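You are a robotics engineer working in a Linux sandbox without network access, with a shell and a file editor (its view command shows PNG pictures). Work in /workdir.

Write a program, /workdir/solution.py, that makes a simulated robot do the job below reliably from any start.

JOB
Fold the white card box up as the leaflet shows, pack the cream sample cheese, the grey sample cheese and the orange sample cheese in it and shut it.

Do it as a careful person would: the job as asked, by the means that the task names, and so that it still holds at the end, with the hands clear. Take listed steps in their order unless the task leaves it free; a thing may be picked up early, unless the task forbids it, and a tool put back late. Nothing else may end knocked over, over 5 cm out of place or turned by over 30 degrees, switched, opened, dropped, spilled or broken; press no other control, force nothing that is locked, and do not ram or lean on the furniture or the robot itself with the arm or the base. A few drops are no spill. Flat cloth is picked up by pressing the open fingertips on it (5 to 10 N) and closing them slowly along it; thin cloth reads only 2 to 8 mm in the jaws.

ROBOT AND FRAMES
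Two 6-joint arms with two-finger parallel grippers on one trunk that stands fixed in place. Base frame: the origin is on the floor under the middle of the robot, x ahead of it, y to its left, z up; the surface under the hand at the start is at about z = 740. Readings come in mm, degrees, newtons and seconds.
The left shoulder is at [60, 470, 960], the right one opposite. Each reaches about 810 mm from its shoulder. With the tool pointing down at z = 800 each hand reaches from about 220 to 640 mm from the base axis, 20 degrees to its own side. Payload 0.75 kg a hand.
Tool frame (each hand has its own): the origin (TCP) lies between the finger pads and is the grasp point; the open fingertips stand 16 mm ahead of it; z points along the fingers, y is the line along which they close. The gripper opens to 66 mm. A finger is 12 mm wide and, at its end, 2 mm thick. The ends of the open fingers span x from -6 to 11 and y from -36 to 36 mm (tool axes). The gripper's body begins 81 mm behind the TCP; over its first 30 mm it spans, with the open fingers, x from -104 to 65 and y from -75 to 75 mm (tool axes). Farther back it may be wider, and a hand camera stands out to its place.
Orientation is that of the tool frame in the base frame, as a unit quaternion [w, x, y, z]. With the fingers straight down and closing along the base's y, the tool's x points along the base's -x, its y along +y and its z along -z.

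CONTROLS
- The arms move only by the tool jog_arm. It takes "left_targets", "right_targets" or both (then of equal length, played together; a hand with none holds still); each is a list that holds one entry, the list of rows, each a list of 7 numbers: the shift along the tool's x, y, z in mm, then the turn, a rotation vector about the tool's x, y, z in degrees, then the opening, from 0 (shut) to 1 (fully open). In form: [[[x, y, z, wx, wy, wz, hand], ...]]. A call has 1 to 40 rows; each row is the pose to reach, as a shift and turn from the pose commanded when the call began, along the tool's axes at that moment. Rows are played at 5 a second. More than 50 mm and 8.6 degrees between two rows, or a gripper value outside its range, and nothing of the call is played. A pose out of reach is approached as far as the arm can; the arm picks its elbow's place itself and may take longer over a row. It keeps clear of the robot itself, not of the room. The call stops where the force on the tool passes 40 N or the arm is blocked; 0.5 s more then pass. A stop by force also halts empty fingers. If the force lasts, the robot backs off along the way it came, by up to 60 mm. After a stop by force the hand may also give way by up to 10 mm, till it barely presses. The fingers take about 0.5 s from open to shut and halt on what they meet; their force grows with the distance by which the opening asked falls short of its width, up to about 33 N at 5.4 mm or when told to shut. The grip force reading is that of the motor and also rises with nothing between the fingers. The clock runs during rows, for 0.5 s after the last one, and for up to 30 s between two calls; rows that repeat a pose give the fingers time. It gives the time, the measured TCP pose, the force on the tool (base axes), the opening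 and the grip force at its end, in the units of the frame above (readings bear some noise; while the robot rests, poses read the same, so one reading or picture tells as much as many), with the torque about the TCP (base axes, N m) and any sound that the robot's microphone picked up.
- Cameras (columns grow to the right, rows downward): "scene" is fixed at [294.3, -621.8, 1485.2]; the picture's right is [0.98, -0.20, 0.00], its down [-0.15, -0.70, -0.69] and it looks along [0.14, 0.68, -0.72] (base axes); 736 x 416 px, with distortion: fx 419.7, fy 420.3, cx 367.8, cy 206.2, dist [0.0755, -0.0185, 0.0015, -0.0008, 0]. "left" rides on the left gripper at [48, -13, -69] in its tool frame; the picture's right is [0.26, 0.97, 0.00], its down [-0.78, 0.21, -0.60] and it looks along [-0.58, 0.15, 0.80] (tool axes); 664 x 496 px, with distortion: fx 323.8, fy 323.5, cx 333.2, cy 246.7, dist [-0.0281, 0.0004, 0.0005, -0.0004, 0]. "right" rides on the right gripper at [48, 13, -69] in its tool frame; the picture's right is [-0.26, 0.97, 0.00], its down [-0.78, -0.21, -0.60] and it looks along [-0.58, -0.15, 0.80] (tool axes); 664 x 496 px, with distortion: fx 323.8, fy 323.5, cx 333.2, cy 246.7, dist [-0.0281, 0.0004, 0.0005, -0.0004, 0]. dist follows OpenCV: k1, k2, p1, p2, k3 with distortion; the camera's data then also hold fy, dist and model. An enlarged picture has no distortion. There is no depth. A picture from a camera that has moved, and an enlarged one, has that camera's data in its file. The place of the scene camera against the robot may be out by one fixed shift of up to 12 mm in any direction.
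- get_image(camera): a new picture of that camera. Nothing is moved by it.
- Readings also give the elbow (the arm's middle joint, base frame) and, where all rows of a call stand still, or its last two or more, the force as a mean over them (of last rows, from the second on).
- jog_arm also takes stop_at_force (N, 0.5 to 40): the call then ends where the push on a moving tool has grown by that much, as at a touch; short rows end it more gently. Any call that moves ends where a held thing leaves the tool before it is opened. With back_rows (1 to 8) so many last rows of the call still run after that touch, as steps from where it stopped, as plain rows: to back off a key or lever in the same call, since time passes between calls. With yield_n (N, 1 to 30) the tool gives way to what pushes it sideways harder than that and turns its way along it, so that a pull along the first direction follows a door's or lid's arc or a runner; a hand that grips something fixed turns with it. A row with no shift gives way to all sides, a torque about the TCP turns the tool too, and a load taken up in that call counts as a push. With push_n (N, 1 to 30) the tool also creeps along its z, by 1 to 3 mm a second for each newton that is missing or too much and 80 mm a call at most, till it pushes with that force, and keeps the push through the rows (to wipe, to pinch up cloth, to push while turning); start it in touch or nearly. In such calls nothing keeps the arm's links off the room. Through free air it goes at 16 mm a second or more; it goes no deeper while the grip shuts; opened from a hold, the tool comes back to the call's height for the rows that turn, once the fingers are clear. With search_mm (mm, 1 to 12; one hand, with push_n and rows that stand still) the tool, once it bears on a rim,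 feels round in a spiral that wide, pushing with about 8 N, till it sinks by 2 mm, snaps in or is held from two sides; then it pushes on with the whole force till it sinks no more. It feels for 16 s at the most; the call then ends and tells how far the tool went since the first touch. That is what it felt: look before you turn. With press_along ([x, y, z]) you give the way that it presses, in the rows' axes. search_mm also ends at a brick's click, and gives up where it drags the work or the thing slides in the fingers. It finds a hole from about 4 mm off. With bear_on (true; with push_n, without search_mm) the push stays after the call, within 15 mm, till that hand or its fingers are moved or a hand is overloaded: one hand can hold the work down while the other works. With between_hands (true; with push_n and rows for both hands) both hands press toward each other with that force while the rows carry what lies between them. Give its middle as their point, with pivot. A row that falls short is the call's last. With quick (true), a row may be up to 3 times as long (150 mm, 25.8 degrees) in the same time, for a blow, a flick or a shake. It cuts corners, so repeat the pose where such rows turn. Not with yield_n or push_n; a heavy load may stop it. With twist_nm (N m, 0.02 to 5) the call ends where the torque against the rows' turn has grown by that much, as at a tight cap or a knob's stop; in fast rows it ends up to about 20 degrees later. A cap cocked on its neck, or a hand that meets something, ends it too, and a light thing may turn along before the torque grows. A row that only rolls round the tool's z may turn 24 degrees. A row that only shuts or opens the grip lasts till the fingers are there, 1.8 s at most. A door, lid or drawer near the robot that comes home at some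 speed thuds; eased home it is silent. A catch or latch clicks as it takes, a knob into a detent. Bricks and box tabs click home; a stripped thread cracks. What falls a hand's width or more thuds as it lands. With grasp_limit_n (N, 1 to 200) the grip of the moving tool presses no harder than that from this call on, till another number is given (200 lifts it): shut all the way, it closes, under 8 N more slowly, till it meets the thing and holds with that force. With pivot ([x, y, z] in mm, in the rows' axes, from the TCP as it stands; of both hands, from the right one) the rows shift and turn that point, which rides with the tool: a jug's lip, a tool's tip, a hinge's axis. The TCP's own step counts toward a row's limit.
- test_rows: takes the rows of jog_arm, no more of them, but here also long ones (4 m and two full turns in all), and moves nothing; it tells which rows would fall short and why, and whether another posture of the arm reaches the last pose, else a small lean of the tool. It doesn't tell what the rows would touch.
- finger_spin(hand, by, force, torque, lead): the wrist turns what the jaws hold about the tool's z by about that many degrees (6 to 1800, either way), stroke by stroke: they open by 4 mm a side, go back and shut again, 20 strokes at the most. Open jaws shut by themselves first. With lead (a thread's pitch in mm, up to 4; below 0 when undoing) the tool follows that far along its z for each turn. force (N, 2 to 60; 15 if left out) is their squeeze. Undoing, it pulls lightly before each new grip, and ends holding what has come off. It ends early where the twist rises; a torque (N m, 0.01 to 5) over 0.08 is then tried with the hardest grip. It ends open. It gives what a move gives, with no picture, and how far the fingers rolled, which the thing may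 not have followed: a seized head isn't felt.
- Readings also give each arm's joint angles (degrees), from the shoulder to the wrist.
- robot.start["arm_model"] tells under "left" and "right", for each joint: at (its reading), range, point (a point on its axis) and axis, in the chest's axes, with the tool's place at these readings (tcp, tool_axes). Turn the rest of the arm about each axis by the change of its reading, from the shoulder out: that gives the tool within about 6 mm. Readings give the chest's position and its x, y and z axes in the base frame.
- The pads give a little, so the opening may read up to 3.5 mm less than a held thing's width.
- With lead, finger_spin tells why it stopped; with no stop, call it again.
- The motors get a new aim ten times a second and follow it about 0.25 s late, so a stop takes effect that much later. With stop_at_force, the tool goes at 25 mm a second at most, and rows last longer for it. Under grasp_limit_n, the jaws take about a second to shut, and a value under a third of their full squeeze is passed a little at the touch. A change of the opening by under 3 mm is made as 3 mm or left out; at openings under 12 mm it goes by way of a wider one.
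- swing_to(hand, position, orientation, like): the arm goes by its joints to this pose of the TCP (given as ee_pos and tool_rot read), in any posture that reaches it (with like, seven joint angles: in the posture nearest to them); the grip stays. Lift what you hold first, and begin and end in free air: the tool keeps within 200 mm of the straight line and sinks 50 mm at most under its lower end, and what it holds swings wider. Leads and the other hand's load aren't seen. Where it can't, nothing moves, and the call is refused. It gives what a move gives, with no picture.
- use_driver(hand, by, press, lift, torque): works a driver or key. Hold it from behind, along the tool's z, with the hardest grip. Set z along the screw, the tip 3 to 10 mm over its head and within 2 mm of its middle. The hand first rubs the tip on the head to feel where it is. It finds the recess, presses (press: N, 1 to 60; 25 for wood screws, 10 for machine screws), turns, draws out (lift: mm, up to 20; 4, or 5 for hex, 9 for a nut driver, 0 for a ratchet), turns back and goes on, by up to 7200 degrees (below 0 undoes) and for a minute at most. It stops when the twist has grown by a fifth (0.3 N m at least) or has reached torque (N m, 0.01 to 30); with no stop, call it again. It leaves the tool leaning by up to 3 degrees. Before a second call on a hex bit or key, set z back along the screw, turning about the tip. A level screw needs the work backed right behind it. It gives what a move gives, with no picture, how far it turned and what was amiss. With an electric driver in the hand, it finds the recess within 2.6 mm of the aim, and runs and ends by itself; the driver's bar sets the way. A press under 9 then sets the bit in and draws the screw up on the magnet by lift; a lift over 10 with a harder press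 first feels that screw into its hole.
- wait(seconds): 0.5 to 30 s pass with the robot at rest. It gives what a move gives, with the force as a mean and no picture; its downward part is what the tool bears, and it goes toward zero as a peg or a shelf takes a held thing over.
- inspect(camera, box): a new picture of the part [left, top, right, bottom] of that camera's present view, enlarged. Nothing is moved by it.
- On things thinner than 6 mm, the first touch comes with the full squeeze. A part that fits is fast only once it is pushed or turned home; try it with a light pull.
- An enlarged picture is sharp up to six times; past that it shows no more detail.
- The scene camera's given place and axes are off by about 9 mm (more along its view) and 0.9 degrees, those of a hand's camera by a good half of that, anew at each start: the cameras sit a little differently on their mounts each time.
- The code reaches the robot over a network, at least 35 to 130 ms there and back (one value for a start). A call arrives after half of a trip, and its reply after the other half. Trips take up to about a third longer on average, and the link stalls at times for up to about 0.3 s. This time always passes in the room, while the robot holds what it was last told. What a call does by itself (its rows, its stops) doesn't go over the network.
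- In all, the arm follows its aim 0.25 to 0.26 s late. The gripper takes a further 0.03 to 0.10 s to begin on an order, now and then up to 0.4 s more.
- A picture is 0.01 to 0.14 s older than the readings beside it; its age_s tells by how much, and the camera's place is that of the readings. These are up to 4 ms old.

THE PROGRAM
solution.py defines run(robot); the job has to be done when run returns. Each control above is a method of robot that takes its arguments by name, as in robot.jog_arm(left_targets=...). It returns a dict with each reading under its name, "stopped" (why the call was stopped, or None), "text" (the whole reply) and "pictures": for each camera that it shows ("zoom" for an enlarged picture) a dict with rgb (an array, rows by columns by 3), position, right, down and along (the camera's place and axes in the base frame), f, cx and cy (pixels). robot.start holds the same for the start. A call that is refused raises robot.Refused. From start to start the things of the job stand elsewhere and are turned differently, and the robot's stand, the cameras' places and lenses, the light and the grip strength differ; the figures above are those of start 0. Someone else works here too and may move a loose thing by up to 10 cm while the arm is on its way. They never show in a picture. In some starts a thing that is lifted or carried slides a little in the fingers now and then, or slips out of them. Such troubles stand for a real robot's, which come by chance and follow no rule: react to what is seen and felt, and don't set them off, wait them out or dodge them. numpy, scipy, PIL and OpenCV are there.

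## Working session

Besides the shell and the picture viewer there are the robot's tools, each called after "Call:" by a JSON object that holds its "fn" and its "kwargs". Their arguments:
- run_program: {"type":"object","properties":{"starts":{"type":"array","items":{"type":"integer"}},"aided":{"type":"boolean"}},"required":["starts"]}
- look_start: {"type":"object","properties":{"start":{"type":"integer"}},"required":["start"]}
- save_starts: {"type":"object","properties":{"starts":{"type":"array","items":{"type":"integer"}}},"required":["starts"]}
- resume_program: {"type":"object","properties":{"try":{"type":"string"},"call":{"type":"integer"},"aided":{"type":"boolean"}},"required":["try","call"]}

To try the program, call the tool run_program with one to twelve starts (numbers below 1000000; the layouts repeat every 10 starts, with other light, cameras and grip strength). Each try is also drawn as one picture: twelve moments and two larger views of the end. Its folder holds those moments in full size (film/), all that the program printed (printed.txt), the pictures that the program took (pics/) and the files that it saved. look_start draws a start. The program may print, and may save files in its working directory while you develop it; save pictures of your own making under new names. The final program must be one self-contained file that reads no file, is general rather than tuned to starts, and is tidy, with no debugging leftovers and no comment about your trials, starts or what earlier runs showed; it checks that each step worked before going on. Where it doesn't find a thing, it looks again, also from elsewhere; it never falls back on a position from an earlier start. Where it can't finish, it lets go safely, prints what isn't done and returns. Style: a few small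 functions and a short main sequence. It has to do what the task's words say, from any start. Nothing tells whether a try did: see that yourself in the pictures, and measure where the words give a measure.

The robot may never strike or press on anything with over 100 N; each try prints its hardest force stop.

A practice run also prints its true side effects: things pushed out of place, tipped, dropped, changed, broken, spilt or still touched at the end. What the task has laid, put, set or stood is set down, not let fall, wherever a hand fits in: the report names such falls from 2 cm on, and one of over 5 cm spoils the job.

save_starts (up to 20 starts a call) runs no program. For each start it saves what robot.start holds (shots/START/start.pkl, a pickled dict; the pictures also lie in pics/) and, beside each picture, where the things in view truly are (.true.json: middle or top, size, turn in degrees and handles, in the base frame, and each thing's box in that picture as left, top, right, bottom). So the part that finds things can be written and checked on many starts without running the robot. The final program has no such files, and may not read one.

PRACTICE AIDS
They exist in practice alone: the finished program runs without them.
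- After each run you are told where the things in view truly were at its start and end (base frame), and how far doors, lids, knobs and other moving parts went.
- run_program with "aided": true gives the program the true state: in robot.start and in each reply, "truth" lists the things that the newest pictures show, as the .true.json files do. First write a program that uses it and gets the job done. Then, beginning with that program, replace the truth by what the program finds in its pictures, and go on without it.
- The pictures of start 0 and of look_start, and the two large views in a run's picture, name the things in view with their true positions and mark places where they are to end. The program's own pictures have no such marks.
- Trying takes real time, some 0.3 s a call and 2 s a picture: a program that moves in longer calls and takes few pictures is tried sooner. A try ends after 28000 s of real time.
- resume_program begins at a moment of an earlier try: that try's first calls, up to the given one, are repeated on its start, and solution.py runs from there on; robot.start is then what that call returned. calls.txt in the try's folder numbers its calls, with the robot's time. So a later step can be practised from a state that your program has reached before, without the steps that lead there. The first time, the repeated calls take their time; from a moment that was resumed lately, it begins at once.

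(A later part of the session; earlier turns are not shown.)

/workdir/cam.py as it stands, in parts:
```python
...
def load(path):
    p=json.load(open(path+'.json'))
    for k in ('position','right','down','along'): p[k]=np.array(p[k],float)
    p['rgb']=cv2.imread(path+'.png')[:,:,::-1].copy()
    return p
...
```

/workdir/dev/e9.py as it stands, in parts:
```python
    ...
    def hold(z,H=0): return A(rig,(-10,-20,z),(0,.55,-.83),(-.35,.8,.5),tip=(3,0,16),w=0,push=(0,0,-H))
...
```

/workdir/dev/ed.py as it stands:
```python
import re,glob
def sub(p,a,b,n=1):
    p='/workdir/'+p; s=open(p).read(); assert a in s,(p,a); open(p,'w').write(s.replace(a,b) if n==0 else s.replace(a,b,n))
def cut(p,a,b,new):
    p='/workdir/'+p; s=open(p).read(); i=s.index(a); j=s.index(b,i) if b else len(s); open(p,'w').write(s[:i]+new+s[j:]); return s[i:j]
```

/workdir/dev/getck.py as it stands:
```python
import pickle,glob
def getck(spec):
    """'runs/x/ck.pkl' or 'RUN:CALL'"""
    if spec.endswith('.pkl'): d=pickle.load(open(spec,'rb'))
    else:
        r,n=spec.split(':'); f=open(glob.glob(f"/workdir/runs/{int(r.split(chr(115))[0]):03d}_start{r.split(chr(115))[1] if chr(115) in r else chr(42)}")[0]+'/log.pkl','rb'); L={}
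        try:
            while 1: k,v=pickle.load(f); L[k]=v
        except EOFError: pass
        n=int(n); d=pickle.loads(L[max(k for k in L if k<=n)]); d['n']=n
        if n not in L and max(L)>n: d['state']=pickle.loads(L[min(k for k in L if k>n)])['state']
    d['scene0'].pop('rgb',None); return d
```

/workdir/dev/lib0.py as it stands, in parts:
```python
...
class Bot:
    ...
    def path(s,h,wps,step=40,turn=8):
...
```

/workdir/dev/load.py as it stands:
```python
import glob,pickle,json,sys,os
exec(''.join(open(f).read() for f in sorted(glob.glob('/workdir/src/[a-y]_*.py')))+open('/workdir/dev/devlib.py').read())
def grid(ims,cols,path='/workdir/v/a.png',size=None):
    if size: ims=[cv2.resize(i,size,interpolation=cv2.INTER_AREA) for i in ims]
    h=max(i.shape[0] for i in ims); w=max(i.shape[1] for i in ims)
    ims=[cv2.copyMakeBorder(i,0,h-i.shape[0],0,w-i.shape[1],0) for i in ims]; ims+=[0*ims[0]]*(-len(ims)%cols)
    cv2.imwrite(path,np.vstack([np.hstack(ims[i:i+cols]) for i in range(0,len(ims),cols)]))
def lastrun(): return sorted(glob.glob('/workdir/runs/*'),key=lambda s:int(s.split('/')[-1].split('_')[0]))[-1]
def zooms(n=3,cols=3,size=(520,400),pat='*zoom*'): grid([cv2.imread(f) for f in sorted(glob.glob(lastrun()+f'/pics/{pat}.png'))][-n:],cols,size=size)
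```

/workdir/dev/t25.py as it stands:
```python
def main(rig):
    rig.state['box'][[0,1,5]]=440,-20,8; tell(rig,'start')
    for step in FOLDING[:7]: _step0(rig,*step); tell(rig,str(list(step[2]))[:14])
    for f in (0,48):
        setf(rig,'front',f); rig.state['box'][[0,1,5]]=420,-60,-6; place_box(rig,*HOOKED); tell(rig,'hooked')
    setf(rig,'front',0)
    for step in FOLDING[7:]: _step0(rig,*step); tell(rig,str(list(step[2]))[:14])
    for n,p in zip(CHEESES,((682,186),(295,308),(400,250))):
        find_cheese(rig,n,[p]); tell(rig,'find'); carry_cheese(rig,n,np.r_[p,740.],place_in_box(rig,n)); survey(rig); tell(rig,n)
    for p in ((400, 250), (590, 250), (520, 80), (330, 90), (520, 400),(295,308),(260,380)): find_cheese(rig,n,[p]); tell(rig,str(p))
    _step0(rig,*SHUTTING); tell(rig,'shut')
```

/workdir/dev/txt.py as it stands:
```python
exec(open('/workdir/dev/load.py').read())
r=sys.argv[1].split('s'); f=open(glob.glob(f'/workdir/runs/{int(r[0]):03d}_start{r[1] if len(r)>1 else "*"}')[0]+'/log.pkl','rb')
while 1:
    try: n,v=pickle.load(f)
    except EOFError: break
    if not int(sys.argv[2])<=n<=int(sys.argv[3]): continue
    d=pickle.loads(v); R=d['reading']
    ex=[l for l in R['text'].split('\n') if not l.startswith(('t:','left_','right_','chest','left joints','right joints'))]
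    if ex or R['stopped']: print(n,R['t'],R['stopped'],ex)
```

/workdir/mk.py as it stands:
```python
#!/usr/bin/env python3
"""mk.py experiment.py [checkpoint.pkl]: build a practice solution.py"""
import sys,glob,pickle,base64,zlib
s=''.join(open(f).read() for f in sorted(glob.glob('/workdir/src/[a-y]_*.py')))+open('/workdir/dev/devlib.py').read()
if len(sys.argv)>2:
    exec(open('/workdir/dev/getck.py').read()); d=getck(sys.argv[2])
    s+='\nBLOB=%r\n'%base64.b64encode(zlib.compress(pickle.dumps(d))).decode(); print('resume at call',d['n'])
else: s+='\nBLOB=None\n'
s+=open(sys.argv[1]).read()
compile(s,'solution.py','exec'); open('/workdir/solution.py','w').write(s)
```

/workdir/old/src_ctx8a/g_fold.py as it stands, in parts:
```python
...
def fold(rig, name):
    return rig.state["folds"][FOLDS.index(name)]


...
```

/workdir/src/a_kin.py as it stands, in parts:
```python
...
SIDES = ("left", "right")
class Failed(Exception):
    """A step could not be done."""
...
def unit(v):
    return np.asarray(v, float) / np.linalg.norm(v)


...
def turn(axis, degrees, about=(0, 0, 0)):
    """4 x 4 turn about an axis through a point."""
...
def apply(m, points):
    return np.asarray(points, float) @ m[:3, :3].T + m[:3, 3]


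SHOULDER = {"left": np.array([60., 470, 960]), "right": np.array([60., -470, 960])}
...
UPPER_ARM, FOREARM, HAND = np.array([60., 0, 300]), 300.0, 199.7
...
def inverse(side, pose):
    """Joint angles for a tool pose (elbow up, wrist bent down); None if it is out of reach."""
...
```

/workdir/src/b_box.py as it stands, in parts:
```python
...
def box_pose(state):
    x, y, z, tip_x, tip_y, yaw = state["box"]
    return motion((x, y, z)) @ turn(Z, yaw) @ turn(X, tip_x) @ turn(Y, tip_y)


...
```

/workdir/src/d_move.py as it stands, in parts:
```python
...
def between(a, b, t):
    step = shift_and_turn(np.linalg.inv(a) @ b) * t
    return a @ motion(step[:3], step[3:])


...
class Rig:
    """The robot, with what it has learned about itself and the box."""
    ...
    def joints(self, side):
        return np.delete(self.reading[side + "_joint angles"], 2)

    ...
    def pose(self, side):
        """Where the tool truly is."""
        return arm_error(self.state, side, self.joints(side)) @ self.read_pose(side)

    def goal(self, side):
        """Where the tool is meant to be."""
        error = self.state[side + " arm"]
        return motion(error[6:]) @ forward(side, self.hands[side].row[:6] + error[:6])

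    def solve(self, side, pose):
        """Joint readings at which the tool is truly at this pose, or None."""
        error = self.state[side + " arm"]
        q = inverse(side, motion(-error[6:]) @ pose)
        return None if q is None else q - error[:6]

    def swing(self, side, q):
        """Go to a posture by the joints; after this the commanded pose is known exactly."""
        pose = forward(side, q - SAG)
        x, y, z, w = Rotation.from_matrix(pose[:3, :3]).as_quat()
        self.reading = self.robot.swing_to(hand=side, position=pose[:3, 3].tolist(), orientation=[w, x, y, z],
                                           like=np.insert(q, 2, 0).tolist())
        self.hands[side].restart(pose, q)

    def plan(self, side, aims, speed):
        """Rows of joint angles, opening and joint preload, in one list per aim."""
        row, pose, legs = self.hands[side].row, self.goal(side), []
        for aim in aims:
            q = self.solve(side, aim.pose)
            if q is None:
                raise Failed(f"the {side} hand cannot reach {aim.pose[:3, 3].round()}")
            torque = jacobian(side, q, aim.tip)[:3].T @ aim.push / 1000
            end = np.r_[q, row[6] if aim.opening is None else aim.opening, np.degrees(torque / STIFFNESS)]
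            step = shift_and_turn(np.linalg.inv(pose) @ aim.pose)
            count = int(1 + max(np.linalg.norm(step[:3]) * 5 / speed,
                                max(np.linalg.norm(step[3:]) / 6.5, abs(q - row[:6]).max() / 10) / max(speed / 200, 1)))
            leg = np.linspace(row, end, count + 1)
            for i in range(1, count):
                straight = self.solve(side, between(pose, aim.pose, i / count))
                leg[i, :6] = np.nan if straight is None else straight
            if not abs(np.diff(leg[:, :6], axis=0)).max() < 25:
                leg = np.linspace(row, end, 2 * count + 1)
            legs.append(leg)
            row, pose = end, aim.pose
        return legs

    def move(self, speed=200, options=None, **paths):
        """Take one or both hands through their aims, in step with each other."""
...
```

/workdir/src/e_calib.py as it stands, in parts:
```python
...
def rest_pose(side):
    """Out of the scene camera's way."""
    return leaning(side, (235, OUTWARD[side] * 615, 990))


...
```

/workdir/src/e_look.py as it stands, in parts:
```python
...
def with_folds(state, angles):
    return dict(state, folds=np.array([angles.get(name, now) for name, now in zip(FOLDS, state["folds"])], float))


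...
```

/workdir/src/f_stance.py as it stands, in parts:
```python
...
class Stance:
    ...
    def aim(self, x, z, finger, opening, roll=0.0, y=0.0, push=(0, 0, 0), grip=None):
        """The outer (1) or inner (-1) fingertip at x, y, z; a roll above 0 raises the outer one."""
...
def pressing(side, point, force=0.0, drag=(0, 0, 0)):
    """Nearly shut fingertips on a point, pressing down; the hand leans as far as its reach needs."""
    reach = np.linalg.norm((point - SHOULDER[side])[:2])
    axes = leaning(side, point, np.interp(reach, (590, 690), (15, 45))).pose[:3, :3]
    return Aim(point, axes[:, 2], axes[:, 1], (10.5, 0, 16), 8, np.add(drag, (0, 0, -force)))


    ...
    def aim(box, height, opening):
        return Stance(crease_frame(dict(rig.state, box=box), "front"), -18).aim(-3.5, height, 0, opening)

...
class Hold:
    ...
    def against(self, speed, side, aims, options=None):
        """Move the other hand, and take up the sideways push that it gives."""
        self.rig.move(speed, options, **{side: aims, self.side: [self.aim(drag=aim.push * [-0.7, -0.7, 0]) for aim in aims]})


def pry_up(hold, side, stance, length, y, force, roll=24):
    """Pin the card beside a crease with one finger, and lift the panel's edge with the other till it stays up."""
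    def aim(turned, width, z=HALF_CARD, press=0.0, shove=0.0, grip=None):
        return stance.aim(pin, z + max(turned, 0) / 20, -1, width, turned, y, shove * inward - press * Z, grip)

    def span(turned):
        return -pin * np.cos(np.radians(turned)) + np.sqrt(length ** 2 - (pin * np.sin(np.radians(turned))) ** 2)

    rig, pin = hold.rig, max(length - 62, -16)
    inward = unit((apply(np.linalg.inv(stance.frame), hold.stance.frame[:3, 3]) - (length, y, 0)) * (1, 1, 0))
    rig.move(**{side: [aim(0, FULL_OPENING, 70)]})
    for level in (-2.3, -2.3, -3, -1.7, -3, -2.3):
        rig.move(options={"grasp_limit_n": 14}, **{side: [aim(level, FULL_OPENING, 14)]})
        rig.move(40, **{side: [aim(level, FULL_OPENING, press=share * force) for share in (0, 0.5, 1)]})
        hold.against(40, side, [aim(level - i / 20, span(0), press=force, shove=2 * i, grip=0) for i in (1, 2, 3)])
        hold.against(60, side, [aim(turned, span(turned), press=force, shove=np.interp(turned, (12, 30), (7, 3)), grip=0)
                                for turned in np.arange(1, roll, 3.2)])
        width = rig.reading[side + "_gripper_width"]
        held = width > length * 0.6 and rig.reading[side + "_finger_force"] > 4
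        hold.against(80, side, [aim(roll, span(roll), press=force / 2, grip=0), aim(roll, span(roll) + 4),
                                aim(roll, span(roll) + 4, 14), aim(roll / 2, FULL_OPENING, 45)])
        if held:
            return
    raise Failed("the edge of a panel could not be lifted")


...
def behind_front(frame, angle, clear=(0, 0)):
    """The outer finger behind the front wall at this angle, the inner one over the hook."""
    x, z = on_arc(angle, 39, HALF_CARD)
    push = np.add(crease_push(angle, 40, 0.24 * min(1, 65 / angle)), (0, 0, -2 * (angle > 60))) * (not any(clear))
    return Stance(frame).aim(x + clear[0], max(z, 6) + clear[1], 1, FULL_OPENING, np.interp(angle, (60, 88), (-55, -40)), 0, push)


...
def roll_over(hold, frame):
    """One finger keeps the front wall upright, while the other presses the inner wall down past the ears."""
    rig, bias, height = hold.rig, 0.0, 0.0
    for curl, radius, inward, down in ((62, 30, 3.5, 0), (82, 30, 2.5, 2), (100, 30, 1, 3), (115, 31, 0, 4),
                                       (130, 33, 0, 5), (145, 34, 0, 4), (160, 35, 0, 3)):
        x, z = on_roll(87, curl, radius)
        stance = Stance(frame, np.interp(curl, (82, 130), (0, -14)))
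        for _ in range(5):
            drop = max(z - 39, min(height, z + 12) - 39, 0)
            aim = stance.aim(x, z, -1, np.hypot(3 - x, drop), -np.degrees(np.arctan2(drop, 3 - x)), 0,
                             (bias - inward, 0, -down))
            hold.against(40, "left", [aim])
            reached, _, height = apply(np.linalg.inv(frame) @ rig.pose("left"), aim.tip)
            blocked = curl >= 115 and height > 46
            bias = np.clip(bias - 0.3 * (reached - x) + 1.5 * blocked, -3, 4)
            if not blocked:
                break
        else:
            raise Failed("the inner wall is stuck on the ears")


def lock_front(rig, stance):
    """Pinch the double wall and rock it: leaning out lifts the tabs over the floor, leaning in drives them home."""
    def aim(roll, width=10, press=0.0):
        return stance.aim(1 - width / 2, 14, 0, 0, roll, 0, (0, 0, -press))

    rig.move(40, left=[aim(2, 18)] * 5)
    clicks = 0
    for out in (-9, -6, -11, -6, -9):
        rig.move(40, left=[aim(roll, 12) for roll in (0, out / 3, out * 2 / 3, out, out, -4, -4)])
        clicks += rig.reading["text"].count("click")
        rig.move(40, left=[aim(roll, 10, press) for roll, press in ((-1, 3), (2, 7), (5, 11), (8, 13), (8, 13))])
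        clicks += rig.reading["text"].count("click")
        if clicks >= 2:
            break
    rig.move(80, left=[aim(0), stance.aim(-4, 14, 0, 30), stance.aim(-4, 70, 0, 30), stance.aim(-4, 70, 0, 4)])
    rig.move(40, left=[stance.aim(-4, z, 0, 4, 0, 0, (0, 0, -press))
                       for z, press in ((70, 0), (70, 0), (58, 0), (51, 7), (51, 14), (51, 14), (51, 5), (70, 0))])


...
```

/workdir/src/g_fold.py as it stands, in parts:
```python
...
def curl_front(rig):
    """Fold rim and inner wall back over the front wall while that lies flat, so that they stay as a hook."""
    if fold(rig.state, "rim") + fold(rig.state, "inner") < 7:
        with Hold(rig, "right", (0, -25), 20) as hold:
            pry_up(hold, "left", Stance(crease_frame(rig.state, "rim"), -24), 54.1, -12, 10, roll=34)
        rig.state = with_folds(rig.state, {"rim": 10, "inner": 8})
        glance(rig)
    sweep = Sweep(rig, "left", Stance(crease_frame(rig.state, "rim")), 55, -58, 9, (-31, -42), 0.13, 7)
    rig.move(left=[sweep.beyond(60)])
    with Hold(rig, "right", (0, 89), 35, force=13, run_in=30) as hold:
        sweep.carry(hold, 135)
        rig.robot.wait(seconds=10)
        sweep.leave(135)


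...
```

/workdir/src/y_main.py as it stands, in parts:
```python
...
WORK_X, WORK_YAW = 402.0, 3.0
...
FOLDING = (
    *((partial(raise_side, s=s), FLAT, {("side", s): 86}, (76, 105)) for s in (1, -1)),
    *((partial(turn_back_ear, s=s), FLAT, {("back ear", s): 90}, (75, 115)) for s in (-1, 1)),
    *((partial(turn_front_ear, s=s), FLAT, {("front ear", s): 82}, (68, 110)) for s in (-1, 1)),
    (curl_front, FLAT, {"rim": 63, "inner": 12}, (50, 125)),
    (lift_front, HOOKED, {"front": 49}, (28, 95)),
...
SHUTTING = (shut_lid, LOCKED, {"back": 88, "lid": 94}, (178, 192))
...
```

```bash
cd /workdir && cat > dev/reach.py <<'E'
#!/usr/bin/env python3
"""reach margins of each step at the corners of the allowed box places"""
exec(open('/workdir/dev/load.py').read())
import itertools,traceback
M={}
def inv2(side,pose):
    w = pose[:3, 3] - HAND * pose[:3, 2] - SHOULDER[side]
    flat, span, upper = np.hypot(w[0], w[1]), np.linalg.norm(w), np.linalg.norm(UPPER_ARM)
    sp=upper+FOREARM-3-span; span=min(span,upper+FOREARM-3)
    rise = np.arctan2(w[2], flat) + np.arccos((upper ** 2 + span ** 2 - FOREARM ** 2) / (2 * upper * span))
    dip = np.degrees(np.arctan2(upper * np.sin(rise) - w[2], flat - upper * np.cos(rise)))
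    heading = np.degrees(np.arctan2(w[1], w[0])); shoulder = np.degrees(np.arctan2(UPPER_ARM[2], UPPER_ARM[0]) - rise)
    wrist = (turn(Z, heading) @ turn(Y, dip)).T[:3, :3] @ (pose @ turn(Y, -90))[:3, :3]
    q = np.r_[heading, shoulder, dip - shoulder + 90, Rotation.from_matrix(wrist).as_euler("XYX", degrees=True)]
    return dict(span=sp,q2=67-q[1],q5=123-q[4],q4=171-abs(q[3]),q6=171-abs(q[5]))
def mv(self,speed=200,options=None,**paths):
    fr=[f for f in traceback.extract_stack()[:-1] if f.name!='against'][-1]
    for s,p in paths.items():
        for a in p:
            for k,v in inv2(s,a.pose).items():
                key=(STEP,fr.name,fr.lineno,s[0],k)
                if v<M.get(key,(1e9,))[0]: M[key]=(v,OFF)
            self.cur[s]=a.pose
        self.reading[s+'_gripper_width']=50 if fr.name not in('lock_front','roll_over') else 10; self.reading[s+'_finger_force']=9
Rig.move=mv; Rig.pose=lambda s,h:s.cur[h]; glance=lambda r:None; felt_lid_angle=lambda *a:154
class Fake:
    start={'text':'click click'}
    def wait(s,**k): pass
T=[float(v) for v in sys.argv[1].split(',')] if len(sys.argv)>1 else (11,14,6.5)
for OFF in itertools.product((-1,1),repeat=3):
    rig=Rig(Fake()); rig.cur={}
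    for action,place,usual,lim in (*FOLDING,SHUTTING):
        STEP=str(list(usual)[:2]); rig.state['box'][[0,1,5]]=np.array([WORK_X,place[0],WORK_YAW-1])+np.multiply(OFF,T)
        action(rig); rig.state=with_folds(rig.state,usual)
seen={}
for k,(v,o) in M.items():
    if v<(8 if k[-1]=='span' else 3):
        kk=(k[0],k[1],k[3],k[4])
        if v<seen.get(kk,(1e9,))[0]: seen[kk]=(v,o,k[2])
for k,(v,o,l) in seen.items(): print(*k,'%.1f'%v,o,l)
E
python3 dev/reach.py
```

```text
[('side', 1)] pry_up r q2 -0.1 (1, 1, 1) 876
[('side', 1)] carry r q2 -0.7 (1, 1, 1) 916
[('side', 1)] leave r span 0.1 (1, 1, 1) 921
[('side', 1)] leave r q2 -0.7 (1, 1, 1) 921
[('side', -1)] carry r q6 0.1 (-1, 1, -1) 916
[('front ear', 1)] fold_ear l q2 2.5 (1, -1, -1) 935
['rim', 'inner'] pry_up l span -1.2 (1, -1, 1) 882
['rim', 'inner'] pry_up l q2 -9.0 (1, -1, 1) 882
['front', 'rim'] lock_front l span 2.4 (1, -1, 1) 1009
['front', 'rim'] lock_front l q2 -3.6 (1, -1, 1) 1009
[('wing', 1)] __enter__ l q2 -3.5 (1, -1, 1) 851
[('wing', 1)] pry_up l q2 -3.5 (1, -1, 1) 877
[('wing', 1)] carry l q2 -3.5 (1, -1, 1) 917
[('wing', 1)] __exit__ l q2 -3.5 (1, -1, 1) 856
[('wing', -1)] __enter__ l q2 -3.5 (1, -1, 1) 851
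[('wing', -1)] pry_up l q2 -3.5 (1, -1, 1) 877
[('wing', -1)] carry r q6 1.6 (-1, 1, -1) 916
[('wing', -1)] carry l q2 -3.5 (1, -1, 1) 917
[('wing', -1)] __exit__ l q2 -3.5 (1, -1, 1) 856
['flap'] __enter__ l q2 -3.5 (1, -1, 1) 851
['flap'] pry_up l q2 -3.5 (1, -1, 1) 877
['flap'] carry l q2 -3.5 (1, -1, 1) 917
['flap'] __exit__ l q2 -3.5 (1, -1, 1) 856
```

```bash
cd /workdir && cat runs/061_start18/printed.txt | cut -c1-900; python3 - <<'E'
exec(open('/workdir/dev/load.py').read())
f=open('runs/061_start18/log.pkl','rb'); last=None
while 1:
    try: n,v=pickle.load(f)
    except EOFError: break
    if n<430: continue
    d=pickle.loads(v); r=d['reading']; T=r.get('truth') or []
    c={t['name'].split()[0]:(np.round(t['centre']).tolist(),round(t.get('tilt',0))) for t in T if 'cheese' in t['name']}
    s=str(c)
    if s!=last or r['stopped']: print(n,np.round(r['left_ee_pos']),r['left_gripper_width'],r['left_finger_force'],s,r['stopped'] or '')
    last=s
E
```

```text
cal off [4.9 2.1 0.3]
[100] 397,-81,-4 s+=83/83; [136] 401,-82,-2 s-=88/88; [158] 401,-83,-2 be-=90/90;   [162] LOOK False [1. 0. 0.] 0.56 166 
[180] 402,-85,-3 be+=91/91; [202] 401,-85,-3 fe-=82/83; [224] 400,-82,-2 fe+=81/81; [262] 401,-82,-2 rim=64/64 inner=13/13; [292] 402,-81,-2 front=47/48; [324] 405,-83,-3 front=87/89 rim=93/90 inner=95/89; Hitch: the box has moved
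[429] 404,33,2 w+=92/92; [465] 403,33,4 w-=92/94; [496] 404,31,4 flap=58/57; [519] 405,30,4 back=37/39; [538] cream [-40. -29.  20.]; [559] grey [ 23. -31.  20.]; Hitch: no cheese is in the fingers
[596] orange [-7. 24. 18.]; [619] 405,32,4 back=84/88 lid=98/95; The box is folded, packed and shut.
430 [ 403. -116.  762.] 10.3 0.0 {'cream': ([378.0, 218.0, 759.0], 0), 'grey': ([610.0, 309.0, 758.0], 0), 'orange': ([464.0, 221.0, 757.0], 0)} 
524 [380. 214. 770.] 50.0 3.8 {'cream': ([377.0, 215.0, 759.0], 0), 'grey': ([610.0, 309.0, 758.0], 0), 'orange': ([464.0, 221.0, 757.0], 0)} 
525 [371.   1. 831.] 50.0 4.2 {'cream': ([367.0, -1.0, 820.0], 1), 'grey': ([610.0, 309.0, 758.0], 0), 'orange': ([464.0, 221.0, 757.0], 0)} 
526 [371.   1. 772.] 50.2 4.5 {'cream': ([367.0, -1.0, 762.0], 0), 'grey': ([610.0, 309.0, 758.0], 0), 'orange': ([464.0, 221.0, 757.0], 0)} 
546 [429.   4. 830.] 50.0 2.5 {'cream': ([367.0, -1.0, 762.0], 0), 'grey': ([429.0, 2.0, 821.0], 2), 'orange': ([464.0, 221.0, 757.0], 0)} 
547 [430.   4. 770.] 50.2 2.7 {'cream': ([367.0, -2.0, 762.0], 0), 'grey': ([430.0, 1.0, 761.0], 0), 'orange': ([464.0, 221.0, 757.0], 0)} 
564 [465. 220. 768.] 0.0 0.0 {'cream': ([367.0, -2.0, 762.0], 0), 'grey': ([430.0, 1.0, 761.0], 0), 'orange': ([387.0, 219.0, 757.0], 0)} 
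583 [395.  54. 833.] 49.4 4.9 {'cream': ([367.0, -2.0, 762.0], 0), 'grey': ([430.0, 1.0, 761.0], 0), 'orange': ([395.0, 55.0, 819.0], 1)} 
584 [397.  53. 773.] 49.4 5.2 {'cream': ([367.0, -2.0, 762.0], 0), 'grey': ([430.0, 1.0, 761.0], 0), 'orange': ([396.0, 54.0, 760.0], 0)} 
601 [404. 126. 790.] 8.4 0.0 {'cream': ([367.0, -3.0, 762.0], 0), 'grey': ([430.0, -1.0, 761.0], 0), 'orange': ([396.0, 52.0, 760.0], 0)} 
602 [404. 126. 790.] 7.8 0.0 {'cream': ([367.0, -3.0, 762.0], 0), 'grey': ([430.0, 0.0, 761.0], 0), 'orange': ([396.0, 53.0, 760.0], 0)} 
606 [401. 115. 804.] 22.7 0.0 {'cream': ([367.0, -1.0, 762.0], 0), 'grey': ([429.0, 2.0, 761.0], 0), 'orange': ([396.0, 55.0, 760.0], 0)} 
607 [402. 146. 823.] 27.1 0.0 {'cream': ([367.0, -2.0, 762.0], 0), 'grey': ([429.0, 0.0, 761.0], 0), 'orange': ([396.0, 54.0, 760.0], 0)} 
609 [395. 177. 892.] 8.4 0.1 {'cream': ([367.0, -2.0, 762.0], 0), 'grey': ([429.0, 1.0, 761.0], 0), 'orange': ([396.0, 54.0, 760.0], 0)} 
```

```bash
cd /workdir && python3 - <<'E'
exec(open('dev/ed.py').read())
sub('src/d_move.py','''    def swing(self, side, q):''','''    def reach(self, side, aim):
        """An aim's pose and joint readings; at the edge of its reach the hand leans a little about its tip."""
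        tip = apply(aim.pose, aim.tip)
        for lean in np.arange(0, 5, 0.5):
            pose = turn(unit(np.cross(Z, SHOULDER[side] - tip)), lean, tip) @ aim.pose
            if self.solve(side, pose) is not None:
                return pose, self.solve(side, pose)
        raise Failed(f"the {side} hand cannot reach {tip.round()}")

    def swing(self, side, q):''')
sub('src/d_move.py','''            q = self.solve(side, aim.pose)
            if q is None:
                raise Failed(f"the {side} hand cannot reach {aim.pose[:3, 3].round()}")
''','''            target, q = self.reach(side, aim)
''')
sub('src/d_move.py','np.linalg.inv(pose) @ aim.pose)\n            count','np.linalg.inv(pose) @ target)\n            count')
sub('src/d_move.py','between(pose, aim.pose, i / count)','between(pose, target, i / count)')
sub('src/d_move.py','row, pose = end, aim.pose','row, pose = end, target')
sub('src/f_stance.py','np.interp(angle, (60, 88), (-55, -40))','np.interp(angle, (60, 88), (-55, -49))')
sub('src/f_stance.py','''            reached, _, height =''','''            if rig.reading["left_finger_force"] > 12:
                raise Failed("the inner wall's edge is caught in the fingers")
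            reached, _, height =''')
sub('src/f_stance.py','''    rig.move(40, left=[aim(2, 18)] * 5)
''','''    rig.move(40, left=[aim(2, 18)] * 5)
    if rig.reading["left_gripper_width"] > 28:
        raise Failed("the inner wall is not down")
''')
sub('src/f_stance.py','''        hold.against(60, side, [aim(turned, span(turned), press=force, shove=np.interp(turned, (12, 30), (7, 3)), grip=0)
                                for turned in np.arange(1, roll, 3.2)])''','''        hold.against(60, side, [aim(turned, span(turned), press=force * np.interp(turned, (22, 33), (1, 0.6)),
                                    shove=np.interp(turned, (12, 30), (7, 3)), grip=0)
                                for turned in np.arange(1, roll, 3.2)])''')
sub('src/g_fold.py','"inner") < 7:','"inner") < 5:')
E
cat > dev/lock.py <<'E'
#!/usr/bin/env python3
exec(open('/workdir/dev/load.py').read())
for a in sorted(sum((glob.glob('/workdir/runs/'+g) for g in sys.argv[1:]),[])):
    f=open(a+'/log.pkl','rb'); print(a[14:],end=' '); A={}; k=0
    while 1:
        try: n,v=pickle.load(f)
        except EOFError: break
        d=pickle.loads(v); R=Rig.__new__(Rig); R.state=d['state']; R.reading=d['reading']; R.hands={h:type('H',(),d['hands'][h]) for h in SIDES}
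        M=np.linalg.inv(box_pose(R.state)); rt=apply(M@R.pose('right'),(2.5,0,16))
        if not(abs(rt[1]+100)<20 and rt[2]<8 and 20<fold(R.state,'front')<70): k=0; continue
        k+=1
        if k>3: print(f"{R.reading['left_gripper_width']:.0f}/{R.reading['left_finger_force']:.0f}"+'c'*R.reading['text'].count('click'),end=' ')
    print()
E
python3 dev/lock.py '061*' | cut -c1-200; HH=1 python3 dev/chk.py dev/t25.py 23:40 2>&1 | cut -c1-170
```

```text
061_start1 65/2 44/1 44/0 41/0 39/1 34/0 29/1 20/26 18/27 9/31cc 9/33 4/0 4/0 
061_start10 66/0 44/1 44/0 44/0 38/1 35/0 30/1 22/5 21/23 16/24 18/24 9/17 10/19cc 5/0 5/0 
061_start14 66/1 44/0 44/0 41/1 36/1 36/0 28/1 22/5 20/30 10/32 10/29cc 4/0 4/0 
061_start16 66/4 61/29 51/16 44/18 42/28 42/30 42/30 42/30 42/30 42/30 42/30 42/30 42/30 42/30 42/28 42/28 42/27 42/27 41/32 41/31 41/31 
061_start18 65/1 44/1 44/0 41/1 38/1 35/0 29/1 22/6 21/28 10/28 9/24cc 5/0 5/0 
061_start19 64/2 44/1 47/0 40/1 37/1 34/1 30/0 22/8 20/31 10/28 10/29cc 4/0 4/0 
061_start2 65/1 44/1 44/0 42/2 39/2 36/1 30/2 22/5 20/33 10/31 9/29cc 4/0 4/0 
061_start3 66/0 44/1 47/0 41/2 38/1 34/1 28/1 22/4 20/30 10/31 9/29cc 4/0 4/0 
061_start5 66/0 44/1 44/0 41/0 38/1 35/0 30/1 22/5 20/32 9/29 10/32cc 4/0 4/0 
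061_start7 65/1 44/1 44/0 42/1 37/1 34/1 32/14 26/17 19/25 12/20 9/33 18/8 
start        t=72 
[('side', 1)] t=139 rq4=19 rq5=28 -xmax=-577
[('side', -1)] t=186 rstand=23 rq4=25 rq5=20
[('back ear',  t=223 
[('back ear',  t=259 -xmax=-557
[('front ear', t=294 lstand=18 lq4=21
[('front ear', t=327 
  hh 19 2 6 ['pry_up:890', 'against:867']
['rim', 'inner t=379 hh=19 -ymax=-177 lq1=23
hooked       t=398 lq4=21 rq4=18
hooked       t=416 lq4=21 rq4=18
['front']    t=458 -ymax=-181 ltable=22 lq4=24
Hitch: the inner wall is not down
['front', 'rim t=495 -ymax=-152
[('wing', 1)] t=564 lq5=23 lq1=27 -ymax=-133 -xmax=-575 rq4=24
  hh 19 1 8 ['pry_up:885', 'against:867']
  hh 18 2 8 ['pry_up:885', 'against:867']
  hh 18 3 8 ['pry_up:885', 'against:867']
  hh 18 4 8 ['pry_up:885', 'against:867']
  hh 18 5 8 ['pry_up:885', 'against:867']
  hh 18 6 8 ['pry_up:885', 'against:867']
  hh 18 7 8 ['pry_up:885', 'against:867']
  hh 18 0 5 ['pry_up:890', 'against:867']
  hh 18 1 5 ['pry_up:890', 'against:867']
  hh 18 2 5 ['pry_up:890', 'against:867']
[('wing', -1)] t=610 lq5=23 lq1=27 hh=18 rq4=18
  hh 18 6 8 ['pry_up:885', 'against:867']
  hh 18 7 8 ['pry_up:885', 'against:867']
  hh 18 0 5 ['pry_up:890', 'against:867']
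  hh 19 1 5 ['pry_up:890', 'against:867']
  hh 11 2 5 ['pry_up:890', 'against:867']
['flap']     t=654 lq5=23 lq1=27 hh=11
['back']     t=692 
find         t=694 
cream        t=720 lq1=26 -ymax=-253 -xmax=-704
find         t=722 
grey         t=747 lq4=22 lq1=27 -ymax=-358
find         t=748 
orange       t=773 -ymax=-301
(400, 250)   t=774 
(590, 250)   t=776 
(520, 80)    t=777 
(330, 90)    t=779 
(520, 400)   t=781 
(295, 308)   t=783 
(260, 380)   t=784 
shut         t=818 ltable=25 rtable=20 -ymax=-296
```

```bash
cd /workdir && python3 dev/logs.py 61s7 lr 361 395 | cut -c1-190 | uniq -f1 | head -24; python3 dev/txt.py 61s7 361 395 | cut -c1-250
```

```text
361 |l w65 tips -157,661,250 -200,712,250 e -1,-0,2 F 1,2,-0 |r w8 tips -6,-99,3 5,-99,3 e -0,-0,-1 F -4,-4,17  400,-69,-1 be-=90 be+=90 s-=82 s+=81 fe-=85 fe+=82 
362 |l w65 tips 1,92,84 1,131,30 e 1,1,-1 F -5,5,4 |r w8 tips -6,-99,3 5,-99,3 e -0,-0,-1 F -5,-4,17  400,-69,-1 inner=64 rim=7 front=50 
363 |l w65 tips 1,79,76 2,118,22 e 1,2,-3 F -7,7,5 |r w8 tips -6,-99,3 5,-99,3 e -0,-0,-1 F -6,-3,18  400,-69,-1 inner=70 
364 |l w65 tips -2,34,79 -3,85,36 e -3,-0,-3 F -8,12,4 |r w8 tips -5,-99,3 5,-99,3 e -0,-0,-1 F -5,-7,19  400,-69,-1 front=91 fe+=91 fe-=91 
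365 |l w44 tips -1,53,67 -2,85,34 e -1,-1,-4 F 5,-4,-0 |r w8 tips -5,-100,3 5,-100,3 e 0,-1,-1 F -5,-9,18  402,-69,-1  
366 |l w44 tips -2,49,57 -2,85,28 e -2,-1,-2 F -8,10,4 |r w8 tips -5,-100,3 5,-100,3 e 0,-1,-1 F -5,-7,18  402,-69,-1 inner=82 
367 |l w42 tips 4,47,44 4,86,26 e -4,-1,-4 F -4,5,4 |r w8 tips -5,-100,3 5,-99,3 e 0,-1,-1 F -2,-2,18  402,-69,-1 rim=12 inner=100 
368 |l w37 tips 6,48,39 6,87,35 e -1,0,-1 F -8,10,6 |r w8 tips -5,-100,3 5,-99,3 e 0,-1,-1 F -7,-4,16  402,-69,-1 rim=15 inner=106 
369 |l w34 tips 7,48,37 6,85,36 e -1,-2,4 F -7,11,10 |r w8 tips -5,-100,3 5,-99,3 e 0,-1,-1 F -6,-5,17  402,-69,-1 inner=108 
370 |l w32 tips 7,51,35 7,85,35 e -1,-3,10 F 1,-6,17 |r w8 tips -5,-100,3 5,-99,3 e 1,-1,-1 F -5,-3,16  402,-69,-1 inner=111 
371 |l w26 tips 7,57,35 7,85,34 e -1,-4,15 F -1,-4,20 |r w8 tips -5,-100,3 5,-99,3 e 1,-1,-1 F -4,-0,16  402,-69,-1 rim=22 inner=115 
372 |l w19 tips 12,62,33 11,83,34 e 4,-1,18 F -13,22,19 |r w8 tips -4,-101,3 6,-101,3 e 2,-2,-1 F -4,-2,17  404,-71,-2 rim=30 inner=119 
373 |l w12 tips 13,68,35 13,82,34 e 5,-1,18 F -11,17,20 |r w8 tips -4,-102,3 7,-101,3 e 2,-3,-1 F -2,-2,17  405,-71,-2 rim=42 inner=124 
374 |l w9 tips 13,72,32 13,83,33 e -0,0,-0 F -12,22,30 |r w8 tips -3,-102,3 7,-101,3 e -0,-1,-0 F -3,-2,18  405,-71,-2 rim=57 
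375 |l w18 tips -25,79,95 -25,99,98 e -26,-4,-61 F 13,-25,-12 |r w8 tips -11,-89,3 -0,-88,4 e -8,12,0 F -1,6,14  384,-44,1 back=2 rim=48 lid=25 
377 |l w18 tips -2,82,146 -2,102,149 e -3,-1,-11 F 0,1,0 |r w16 tips -29,-103,100 -11,-103,99 e -1,-3,-32 F -5,-4,4  408,-42,-1 back=-2 lid=13 STOP
380 |l w65 tips 44,215,245 96,176,260 e -3,-3,-6 F -7,5,-4 |r w64 tips 62,-283,242 -1,-298,227 e 1,1,-24 F 6,3,-1  400,15,-43 inner=73 rim=27 fe-=85 front=52 fe+=83 s+=84 
380 |l w65 tips 44,215,245 96,176,260 e -3,-3,-6 F -7,5,-4 |r w64 tips 62,-283,242 -1,-298,227 e 1,1,-24 F 6,3,-1  400,15,-43  
383 |l w65 tips 45,216,288 97,178,304 e -2,-2,-3 F -12,10,-6 |r w64 tips 58,-284,311 -4,-299,294 e -2,1,4 F 0,2,-6  400,15,-43  
386 |l w65 tips -128,165,302 -74,203,303 e -0,1,4 F 6,-10,4 |r w64 tips -115,-261,303 -157,-210,303 e -2,-4,4 F 6,3,5  400,15,-43 lid=10 
389 |l w65 tips -158,661,250 -201,712,250 e -1,0,1 F -4,-4,-3 |r w64 tips -116,-260,302 -158,-209,302 e -3,-4,4 F 6,2,4  400,15,-43  
392 |l w65 tips -504,320,250 -570,329,250 e -0,-0,2 F 1,3,-2 |r w64 tips 149,-330,302 84,-321,301 e 0,-4,3 F -3,-2,-2  400,15,-43  
393 |l w8 tips 2,-32,13 4,-22,13 e -4,-0,-6 F -3,5,3 |r w8 tips 4,-221,19 -7,-224,19 e 0,-0,1 F 2,2,4  400,15,-43  
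377 755.5 stopped in row 7 (left hand): the held thing left the tool; the commanded pose is now the measured one ['stopped in row 7 (left hand): the held thing left the tool; the commanded pose is now the measured one']
```

```bash
cd /workdir && sed -n '370,384p' runs/061_start7/calls.txt | cut -c1-150; cat > dev/x1.py <<'E'
def main(rig):
    for side in SIDES: rig.swing(side, inverse(side, rest_pose(side).pose))
    p=np.array([420,-420,740.])
    def say(t): print(t, rig.reading['right_ee_pos'], rig.reading['right_ft_force'], (rig.pose('right')-rig.goal('right'))[:3,3].round(), rig.reading['t'], rig.reading['stopped'], rig.reading['text'].split('\n')[-1][:200])
    rig.move(right=[pressing('right',p+h*Z) for h in (100,30)]); say('above')
    rig.move(50,right=[pressing('right',p-8*Z,f) for f in (0,8,16)]); say('press')
    try: rig.swing('right',rig.joints('right')); say('swung')
    except rig.robot.Refused as e: print('refused',e)
    rig.reading=rig.robot.wait(seconds=1); say('wait')
    rig.rise('right'); say('risen')
    rig.move(right=[pressing('right',p+h*Z) for h in (100,30)]); say('above')
    try: rig.move(50,right=[pressing('right',p-8*Z,f) for f in (0,8,16,30,45,60)]); say('press')
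    except Failed as e: print(e); print(rig.reading['text']); say('stop')
    try: rig.swing('right',rig.joints('right')); say('swung')
    except rig.robot.Refused as e: print('refused',e)
    rig.rise('right'); say('risen')
E
./mk.py dev/x1.py
```

```text
370 742.5 s jog_arm
371 743.7 s jog_arm
372 745.8 s jog_arm
373 747.8 s jog_arm
374 749.4 s jog_arm
375 751.9 s jog_arm
376 753.3 s swing_to
377 755.5 s jog_arm
378 756.3 s swing_to
379 765.4 s jog_arm
380 768.3 s jog_arm
381 769.1 s swing_to
382 769.9 s swing_to
383 770.9 s jog_arm
384 771.0 s get_image
```

Call:
{"fn": "run_program", "kwargs": {"starts": [0], "aided": true}}

```text
start 0: the program ran to its end; ended at 10 s after 4 calls; force stops 1, the hardest at 41 N; side effects: none; picture: runs/062_start0/film.png
truly, at the start (base frame, mm): white card box middle [449.0, 17.0, 741.0], turned 172.0 degrees; cream sample cheese middle [337.0, 265.0, 759.0], turned 144.0 degrees; white card box inside top [448.0, 15.0, 743.0], turned 172.0 degrees; grey sample cheese middle [674.0, 209.0, 758.0], turned 148.0 degrees; orange sample cheese middle [491.0, 255.0, 757.0], turned -140.0 degrees; white card box right back ear middle [334.0, -74.0, 741.0], turned to 0.0 degrees (shut 90.0, open 0.0); white card box back wall middle [434.0, -89.0, 741.0], turned to -0.0 degrees (shut 90.0, open 0.0); white card box right side middle [348.0, 31.0, 741.0], turned to -0.0 degrees (shut 90.0, open 0.0); white card box right lid wing middle [330.0, -179.0, 741.0], turned to 0.0 degrees (shut 90.0, open 0.0); white card box lid middle [420.0, -189.0, 741.0], turned to 0.0 degrees (shut 90.0, open 0.0); white card box left back ear middle [534.0, -102.0, 741.0], turned to 0.0 degrees (shut 90.0, open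 0.0); white card box inner wall middle [471.0, 177.0, 741.0], turned to 0.0 degrees (shut 90.0, open 0.0); white card box right front ear middle [363.0, 137.0, 741.0], turned to -0.0 degrees (shut 90.0, open 0.0); white card box left lid wing middle [510.0, -204.0, 741.0], turned to 0.0 degrees (shut 90.0, open 0.0); white card box wall top middle [467.0, 149.0, 741.0], turned to -0.0 degrees (shut 90.0, open 0.0); white card box left side middle [549.0, 3.0, 741.0], turned to -0.0 degrees (shut 90.0, open 0.0)
truly, at the end (base frame, mm): white card box middle [449.0, 17.0, 741.0], turned 172.0 degrees; cream sample cheese middle [337.0, 265.0, 759.0], turned 144.0 degrees; white card box inside top [448.0, 15.0, 743.0], turned 172.0 degrees; grey sample cheese middle [674.0, 209.0, 758.0], turned 148.0 degrees; orange sample cheese middle [491.0, 255.0, 757.0], turned -140.0 degrees; white card box lid flap middle [407.0, -284.0, 741.0], turned to 0.0 degrees (shut 90.0, open 0.0); white card box left lid wing middle [510.0, -204.0, 741.0], turned to 0.0 degrees (shut 90.0, open 0.0); white card box lid middle [420.0, -189.0, 741.0], turned to 0.0 degrees (shut 90.0, open 0.0); white card box right lid wing middle [330.0, -179.0, 741.0], turned to 0.0 degrees (shut 90.0, open 0.0); white card box back wall middle [434.0, -89.0, 741.0], turned to -0.0 degrees (shut 90.0, open 0.0); white card box left back ear middle [534.0, -102.0, 741.0], turned to 0.0 degrees (shut 90.0, open 0.0); white card box right back ear middle [334.0, -74.0, 741.0], turned to 0.0 degrees (shut 90.0, open 0.0); leaflet middle [735.0, -148.0, 873.0], turned -88.0 degrees; white card box left side middle [549.0, 3.0, 741.0], turned to -0.0 degrees (shut 90.0, open 0.0)
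truly, parts that move: white card box right back ear turns from 90 (shut) to 0 (open) degrees: 0 at the start, 0 to 0 on the way, 0 at the end; white card box back wall turns from 90 (shut) to 0 (open) degrees: -0 at the start, -0 to -0 on the way, -0 at the end; white card box right side turns from 90 (shut) to 0 (open) degrees: -0 at the start, -0 to -0 on the way, -0 at the end; white card box right lid wing turns from 90 (shut) to 0 (open) degrees: 0 at the start, 0 to 0 on the way, 0 at the end; white card box lid turns from 90 (shut) to 0 (open) degrees: 0 at the start, 0 to 0 on the way, 0 at the end; white card box left back ear turns from 90 (shut) to 0 (open) degrees: 0 at the start, 0 to 0 on the way, 0 at the end; white card box inner wall turns from 90 (shut) to 0 (open) degrees: 0 at the start, 0 to 0 on the way, 0 at the end; white card box right front ear turns from 90 (shut) to 0 (open) degrees: -0 at the start, -0 to -0 on the way, -0 at the end
above [425.7, -418.9, 787.0] [2.0, 1.4, 2.7] [-0.  0. -1.] 7.3 None chest axes: [[1.0, 0.0, 0.0], [0.0, 1.0, 0.0], [0.0, 0.0, 1.0]]
FAILED the arm was stopped: stopped in row 6 (right hand): the force on the tool passed its limit at 41 N (the readings are from after the stop); the commanded pose is now the measured one
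```

```bash
cd /workdir && sed -i 's/p-8\*Z,f) for f in (0,8,16)\]/p+8*Z,f) for f in (0,8,12)]/; s/p-8\*Z,f) for f in (0,8,16,30,45,60)/p+8*Z,f) for f in (0,8,16,24,32,40,48)/' dev/x1.py && ./mk.py dev/x1.py
```

```text
(no output)
```

Call:
{"fn": "run_program", "kwargs": {"starts": [0], "aided": true}}

```text
start 0: the program ran to its end; ended at 22 s after 13 calls; force stops 0; side effects: none; picture: runs/063_start0/film.png
truly, at the start (base frame, mm): white card box middle [449.0, 17.0, 741.0], turned 172.0 degrees; cream sample cheese middle [337.0, 265.0, 759.0], turned 144.0 degrees; white card box inside top [448.0, 15.0, 743.0], turned 172.0 degrees; grey sample cheese middle [674.0, 209.0, 758.0], turned 148.0 degrees; orange sample cheese middle [491.0, 255.0, 757.0], turned -140.0 degrees; white card box right back ear middle [334.0, -74.0, 741.0], turned to 0.0 degrees (shut 90.0, open 0.0); white card box back wall middle [434.0, -89.0, 741.0], turned to -0.0 degrees (shut 90.0, open 0.0); white card box right side middle [348.0, 31.0, 741.0], turned to -0.0 degrees (shut 90.0, open 0.0); white card box right lid wing middle [330.0, -179.0, 741.0], turned to 0.0 degrees (shut 90.0, open 0.0); white card box lid middle [420.0, -189.0, 741.0], turned to 0.0 degrees (shut 90.0, open 0.0); white card box left back ear middle [534.0, -102.0, 741.0], turned to 0.0 degrees (shut 90.0, open 0.0); white card box inner wall middle [471.0, 177.0, 741.0], turned to 0.0 degrees (shut 90.0, open 0.0); white card box right front ear middle [363.0, 137.0, 741.0], turned to -0.0 degrees (shut 90.0, open 0.0); white card box left lid wing middle [510.0, -204.0, 741.0], turned to 0.0 degrees (shut 90.0, open 0.0); white card box wall top middle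 [467.0, 149.0, 741.0], turned to -0.0 degrees (shut 90.0, open 0.0); white card box left side middle [549.0, 3.0, 741.0], turned to -0.0 degrees (shut 90.0, open 0.0)
truly, at the end (base frame, mm): white card box middle [449.0, 17.0, 741.0], turned 172.0 degrees; cream sample cheese middle [337.0, 265.0, 759.0], turned 144.0 degrees; white card box inside top [448.0, 15.0, 743.0], turned 172.0 degrees; grey sample cheese middle [674.0, 209.0, 758.0], turned 148.0 degrees; orange sample cheese middle [491.0, 255.0, 757.0], turned -140.0 degrees; white card box lid flap middle [407.0, -284.0, 741.0], turned to 0.0 degrees (shut 90.0, open 0.0); white card box lid middle [420.0, -189.0, 741.0], turned to 0.0 degrees (shut 90.0, open 0.0); white card box left lid wing middle [510.0, -204.0, 741.0], turned to 0.0 degrees (shut 90.0, open 0.0); white card box right lid wing middle [330.0, -179.0, 741.0], turned to 0.0 degrees (shut 90.0, open 0.0); white card box back wall middle [434.0, -89.0, 741.0], turned to -0.0 degrees (shut 90.0, open 0.0); white card box left back ear middle [534.0, -102.0, 741.0], turned to 0.0 degrees (shut 90.0, open 0.0); white card box right back ear middle [334.0, -74.0, 741.0], turned to 0.0 degrees (shut 90.0, open 0.0); leaflet middle [735.0, -148.0, 873.0], turned -88.0 degrees
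truly, parts that move: white card box right back ear turns from 90 (shut) to 0 (open) degrees: 0 at the start, 0 to 0 on the way, 0 at the end; white card box back wall turns from 90 (shut) to 0 (open) degrees: -0 at the start, -0 to -0 on the way, -0 at the end; white card box right side turns from 90 (shut) to 0 (open) degrees: -0 at the start, -0 to -0 on the way, -0 at the end; white card box right lid wing turns from 90 (shut) to 0 (open) degrees: 0 at the start, 0 to 0 on the way, 0 at the end; white card box lid turns from 90 (shut) to 0 (open) degrees: 0 at the start, 0 to 0 on the way, 0 at the end; white card box left back ear turns from 90 (shut) to 0 (open) degrees: 0 at the start, 0 to 0 on the way, 0 at the end; white card box inner wall turns from 90 (shut) to 0 (open) degrees: 0 at the start, 0 to 0 on the way, 0 at the end; white card box right front ear turns from 90 (shut) to 0 (open) degrees: -0 at the start, -0 to -0 on the way, -0 at the end
above [425.5, -419.0, 787.4] [1.8, 1.4, 3.2] [-0.  0. -1.] 7.3 None chest axes: [[1.0, 0.0, 0.0], [0.0, 1.0, 0.0], [0.0, 0.0, 1.0]]
press [417.5, -420.7, 758.9] [1.0, -2.9, 2.7] [-8. -2. -7.] 8.9 None chest axes: [[1.0, 0.0, 0.0], [0.0, 1.0, 0.0], [0.0, 0.0, 1.0]]
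swung [417.1, -420.8, 758.6] [-0.3, -1.4, -5.0] [-0. -0.  0.] 9.8 None chest axes: [[1.0, 0.0, 0.0], [0.0, 1.0, 0.0], [0.0, 0.0, 1.0]]
wait [417.2, -420.8, 758.8] [-0.8, -0.7, -2.7] [-0. -0.  1.] 11.4 None chest axes: [[1.0, 0.0, 0.0], [0.0, 1.0, 0.0], [0.0, 0.0, 1.0]]
risen [403.0, -421.6, 896.4] [2.5, 2.0, 3.9] [3. 2. 8.] 14.2 None chest axes: [[1.0, 0.0, 0.0], [0.0, 1.0, 0.0], [0.0, 0.0, 1.0]]
above [426.1, -419.5, 791.2] [1.6, 1.8, 3.4] [ 0. -0.  3.] 15.6 None chest axes: [[1.0, 0.0, 0.0], [0.0, 1.0, 0.0], [0.0, 0.0, 1.0]]
press [415.2, -421.2, 757.4] [8.3, 0.6, 22.3] [-11.  -2.  -9.] 18.0 None chest axes: [[1.0, 0.0, 0.0], [0.0, 1.0, -0.0003], [0.0, 0.0003, 1.0]]
swung [415.3, -421.1, 757.2] [-1.8, -1.9, -4.0] [-0.  0. -0.] 18.9 None chest axes: [[1.0, 0.0, 0.0], [0.0, 1.0, 0.0], [0.0, 0.0, 1.0]]
risen [399.2, -423.0, 892.3] [0.3, -0.5, 1.4] [1. 0. 5.] 21.7 None chest axes: [[1.0, 0.0, 0.0], [0.0, 1.0, 0.0], [0.0, 0.0, 1.0]]
```

```bash
cd /workdir && python3 - <<'E' | cut -c1-330
import glob,pickle,os,numpy as np
for a in sorted(glob.glob('runs/0[3-6]*')):
    if not os.path.exists(a+'/log.pkl'): continue
    f=open(a+'/log.pkl','rb'); k=0
    while 1:
        try: n,v=pickle.load(f)
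        except EOFError: break
        try: r=pickle.loads(v)['reading']
        except Exception: break
        F=max(np.linalg.norm(r[s+'_ft_force']) for s in('left','right'))
        if F>38 and k<3:
            k+=1; print(a[5:],n,round(F),r['stopped'],[l for l in r['text'].split('\n') if not l.startswith(('t:','left_','right_','chest','left joints','right joints')) and l!=r['stopped']])
E
```

```text
032_start0 56 40 None []
033_start0 67 40 None []
041_start0 50 39 None []
058_start13 149 40 None []
058_start17 216 39 None []
058_start17 217 39 None []
058_start17 247 39 None ['stops so far: 1, the hardest at 40 N']
059_start2 327 39 None []
059_start2 395 40 None ['stops so far: 3, the hardest at 41 N']
059_start4 255 39 None ['stops so far: 2, the hardest at 40 N']
061_start7 374 39 None []
```

```bash
cd /workdir && python3 - <<'E' | cut -c1-330
import glob,pickle,os,numpy as np
for a in ['runs/058_start17','runs/059_start4','runs/059_start2']:
    f=open(a+'/log.pkl','rb'); k=0; last=None
    while 1:
        try: n,v=pickle.load(f)
        except EOFError: break
        r=pickle.loads(v)['reading']
        F=max(np.linalg.norm(r[s+'_ft_force']) for s in('left','right'))
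        t=[l for l in r['text'].split('\n') if 'stops so far' in l]
        if t!=last or r['stopped']: print(a[5:],n,round(F),(r['stopped'] or '')[:60],t)
        last=t
E
```

```text
058_start17 5 13  []
058_start17 218 13 stopped in row 2 (left hand): the force on the tool passed i ['stops so far: 1, the hardest at 40 N']
058_start17 249 17 stopped in row 4 (left hand): the force on the tool passed i ['stops so far: 2, the hardest at 40 N']
059_start4 5 12  []
059_start4 218 5 stopped in row 3 (left hand): the force on the tool passed i ['stops so far: 1, the hardest at 40 N']
059_start4 236 5 stopped in row 3 (left hand): the force on the tool passed i ['stops so far: 2, the hardest at 40 N']
059_start2 5 12  []
059_start2 328 13 stopped in row 2 (right hand): the force on the tool passed  ['stops so far: 1, the hardest at 41 N']
059_start2 359 15 stopped in row 3 (right hand): the force on the tool passed  ['stops so far: 2, the hardest at 41 N']
059_start2 377 12 stopped in row 3 (right hand): the force on the tool passed  ['stops so far: 3, the hardest at 41 N']
059_start2 396 14 stopped in row 4 (right hand): the force on the tool passed  ['stops so far: 4, the hardest at 41 N']
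```

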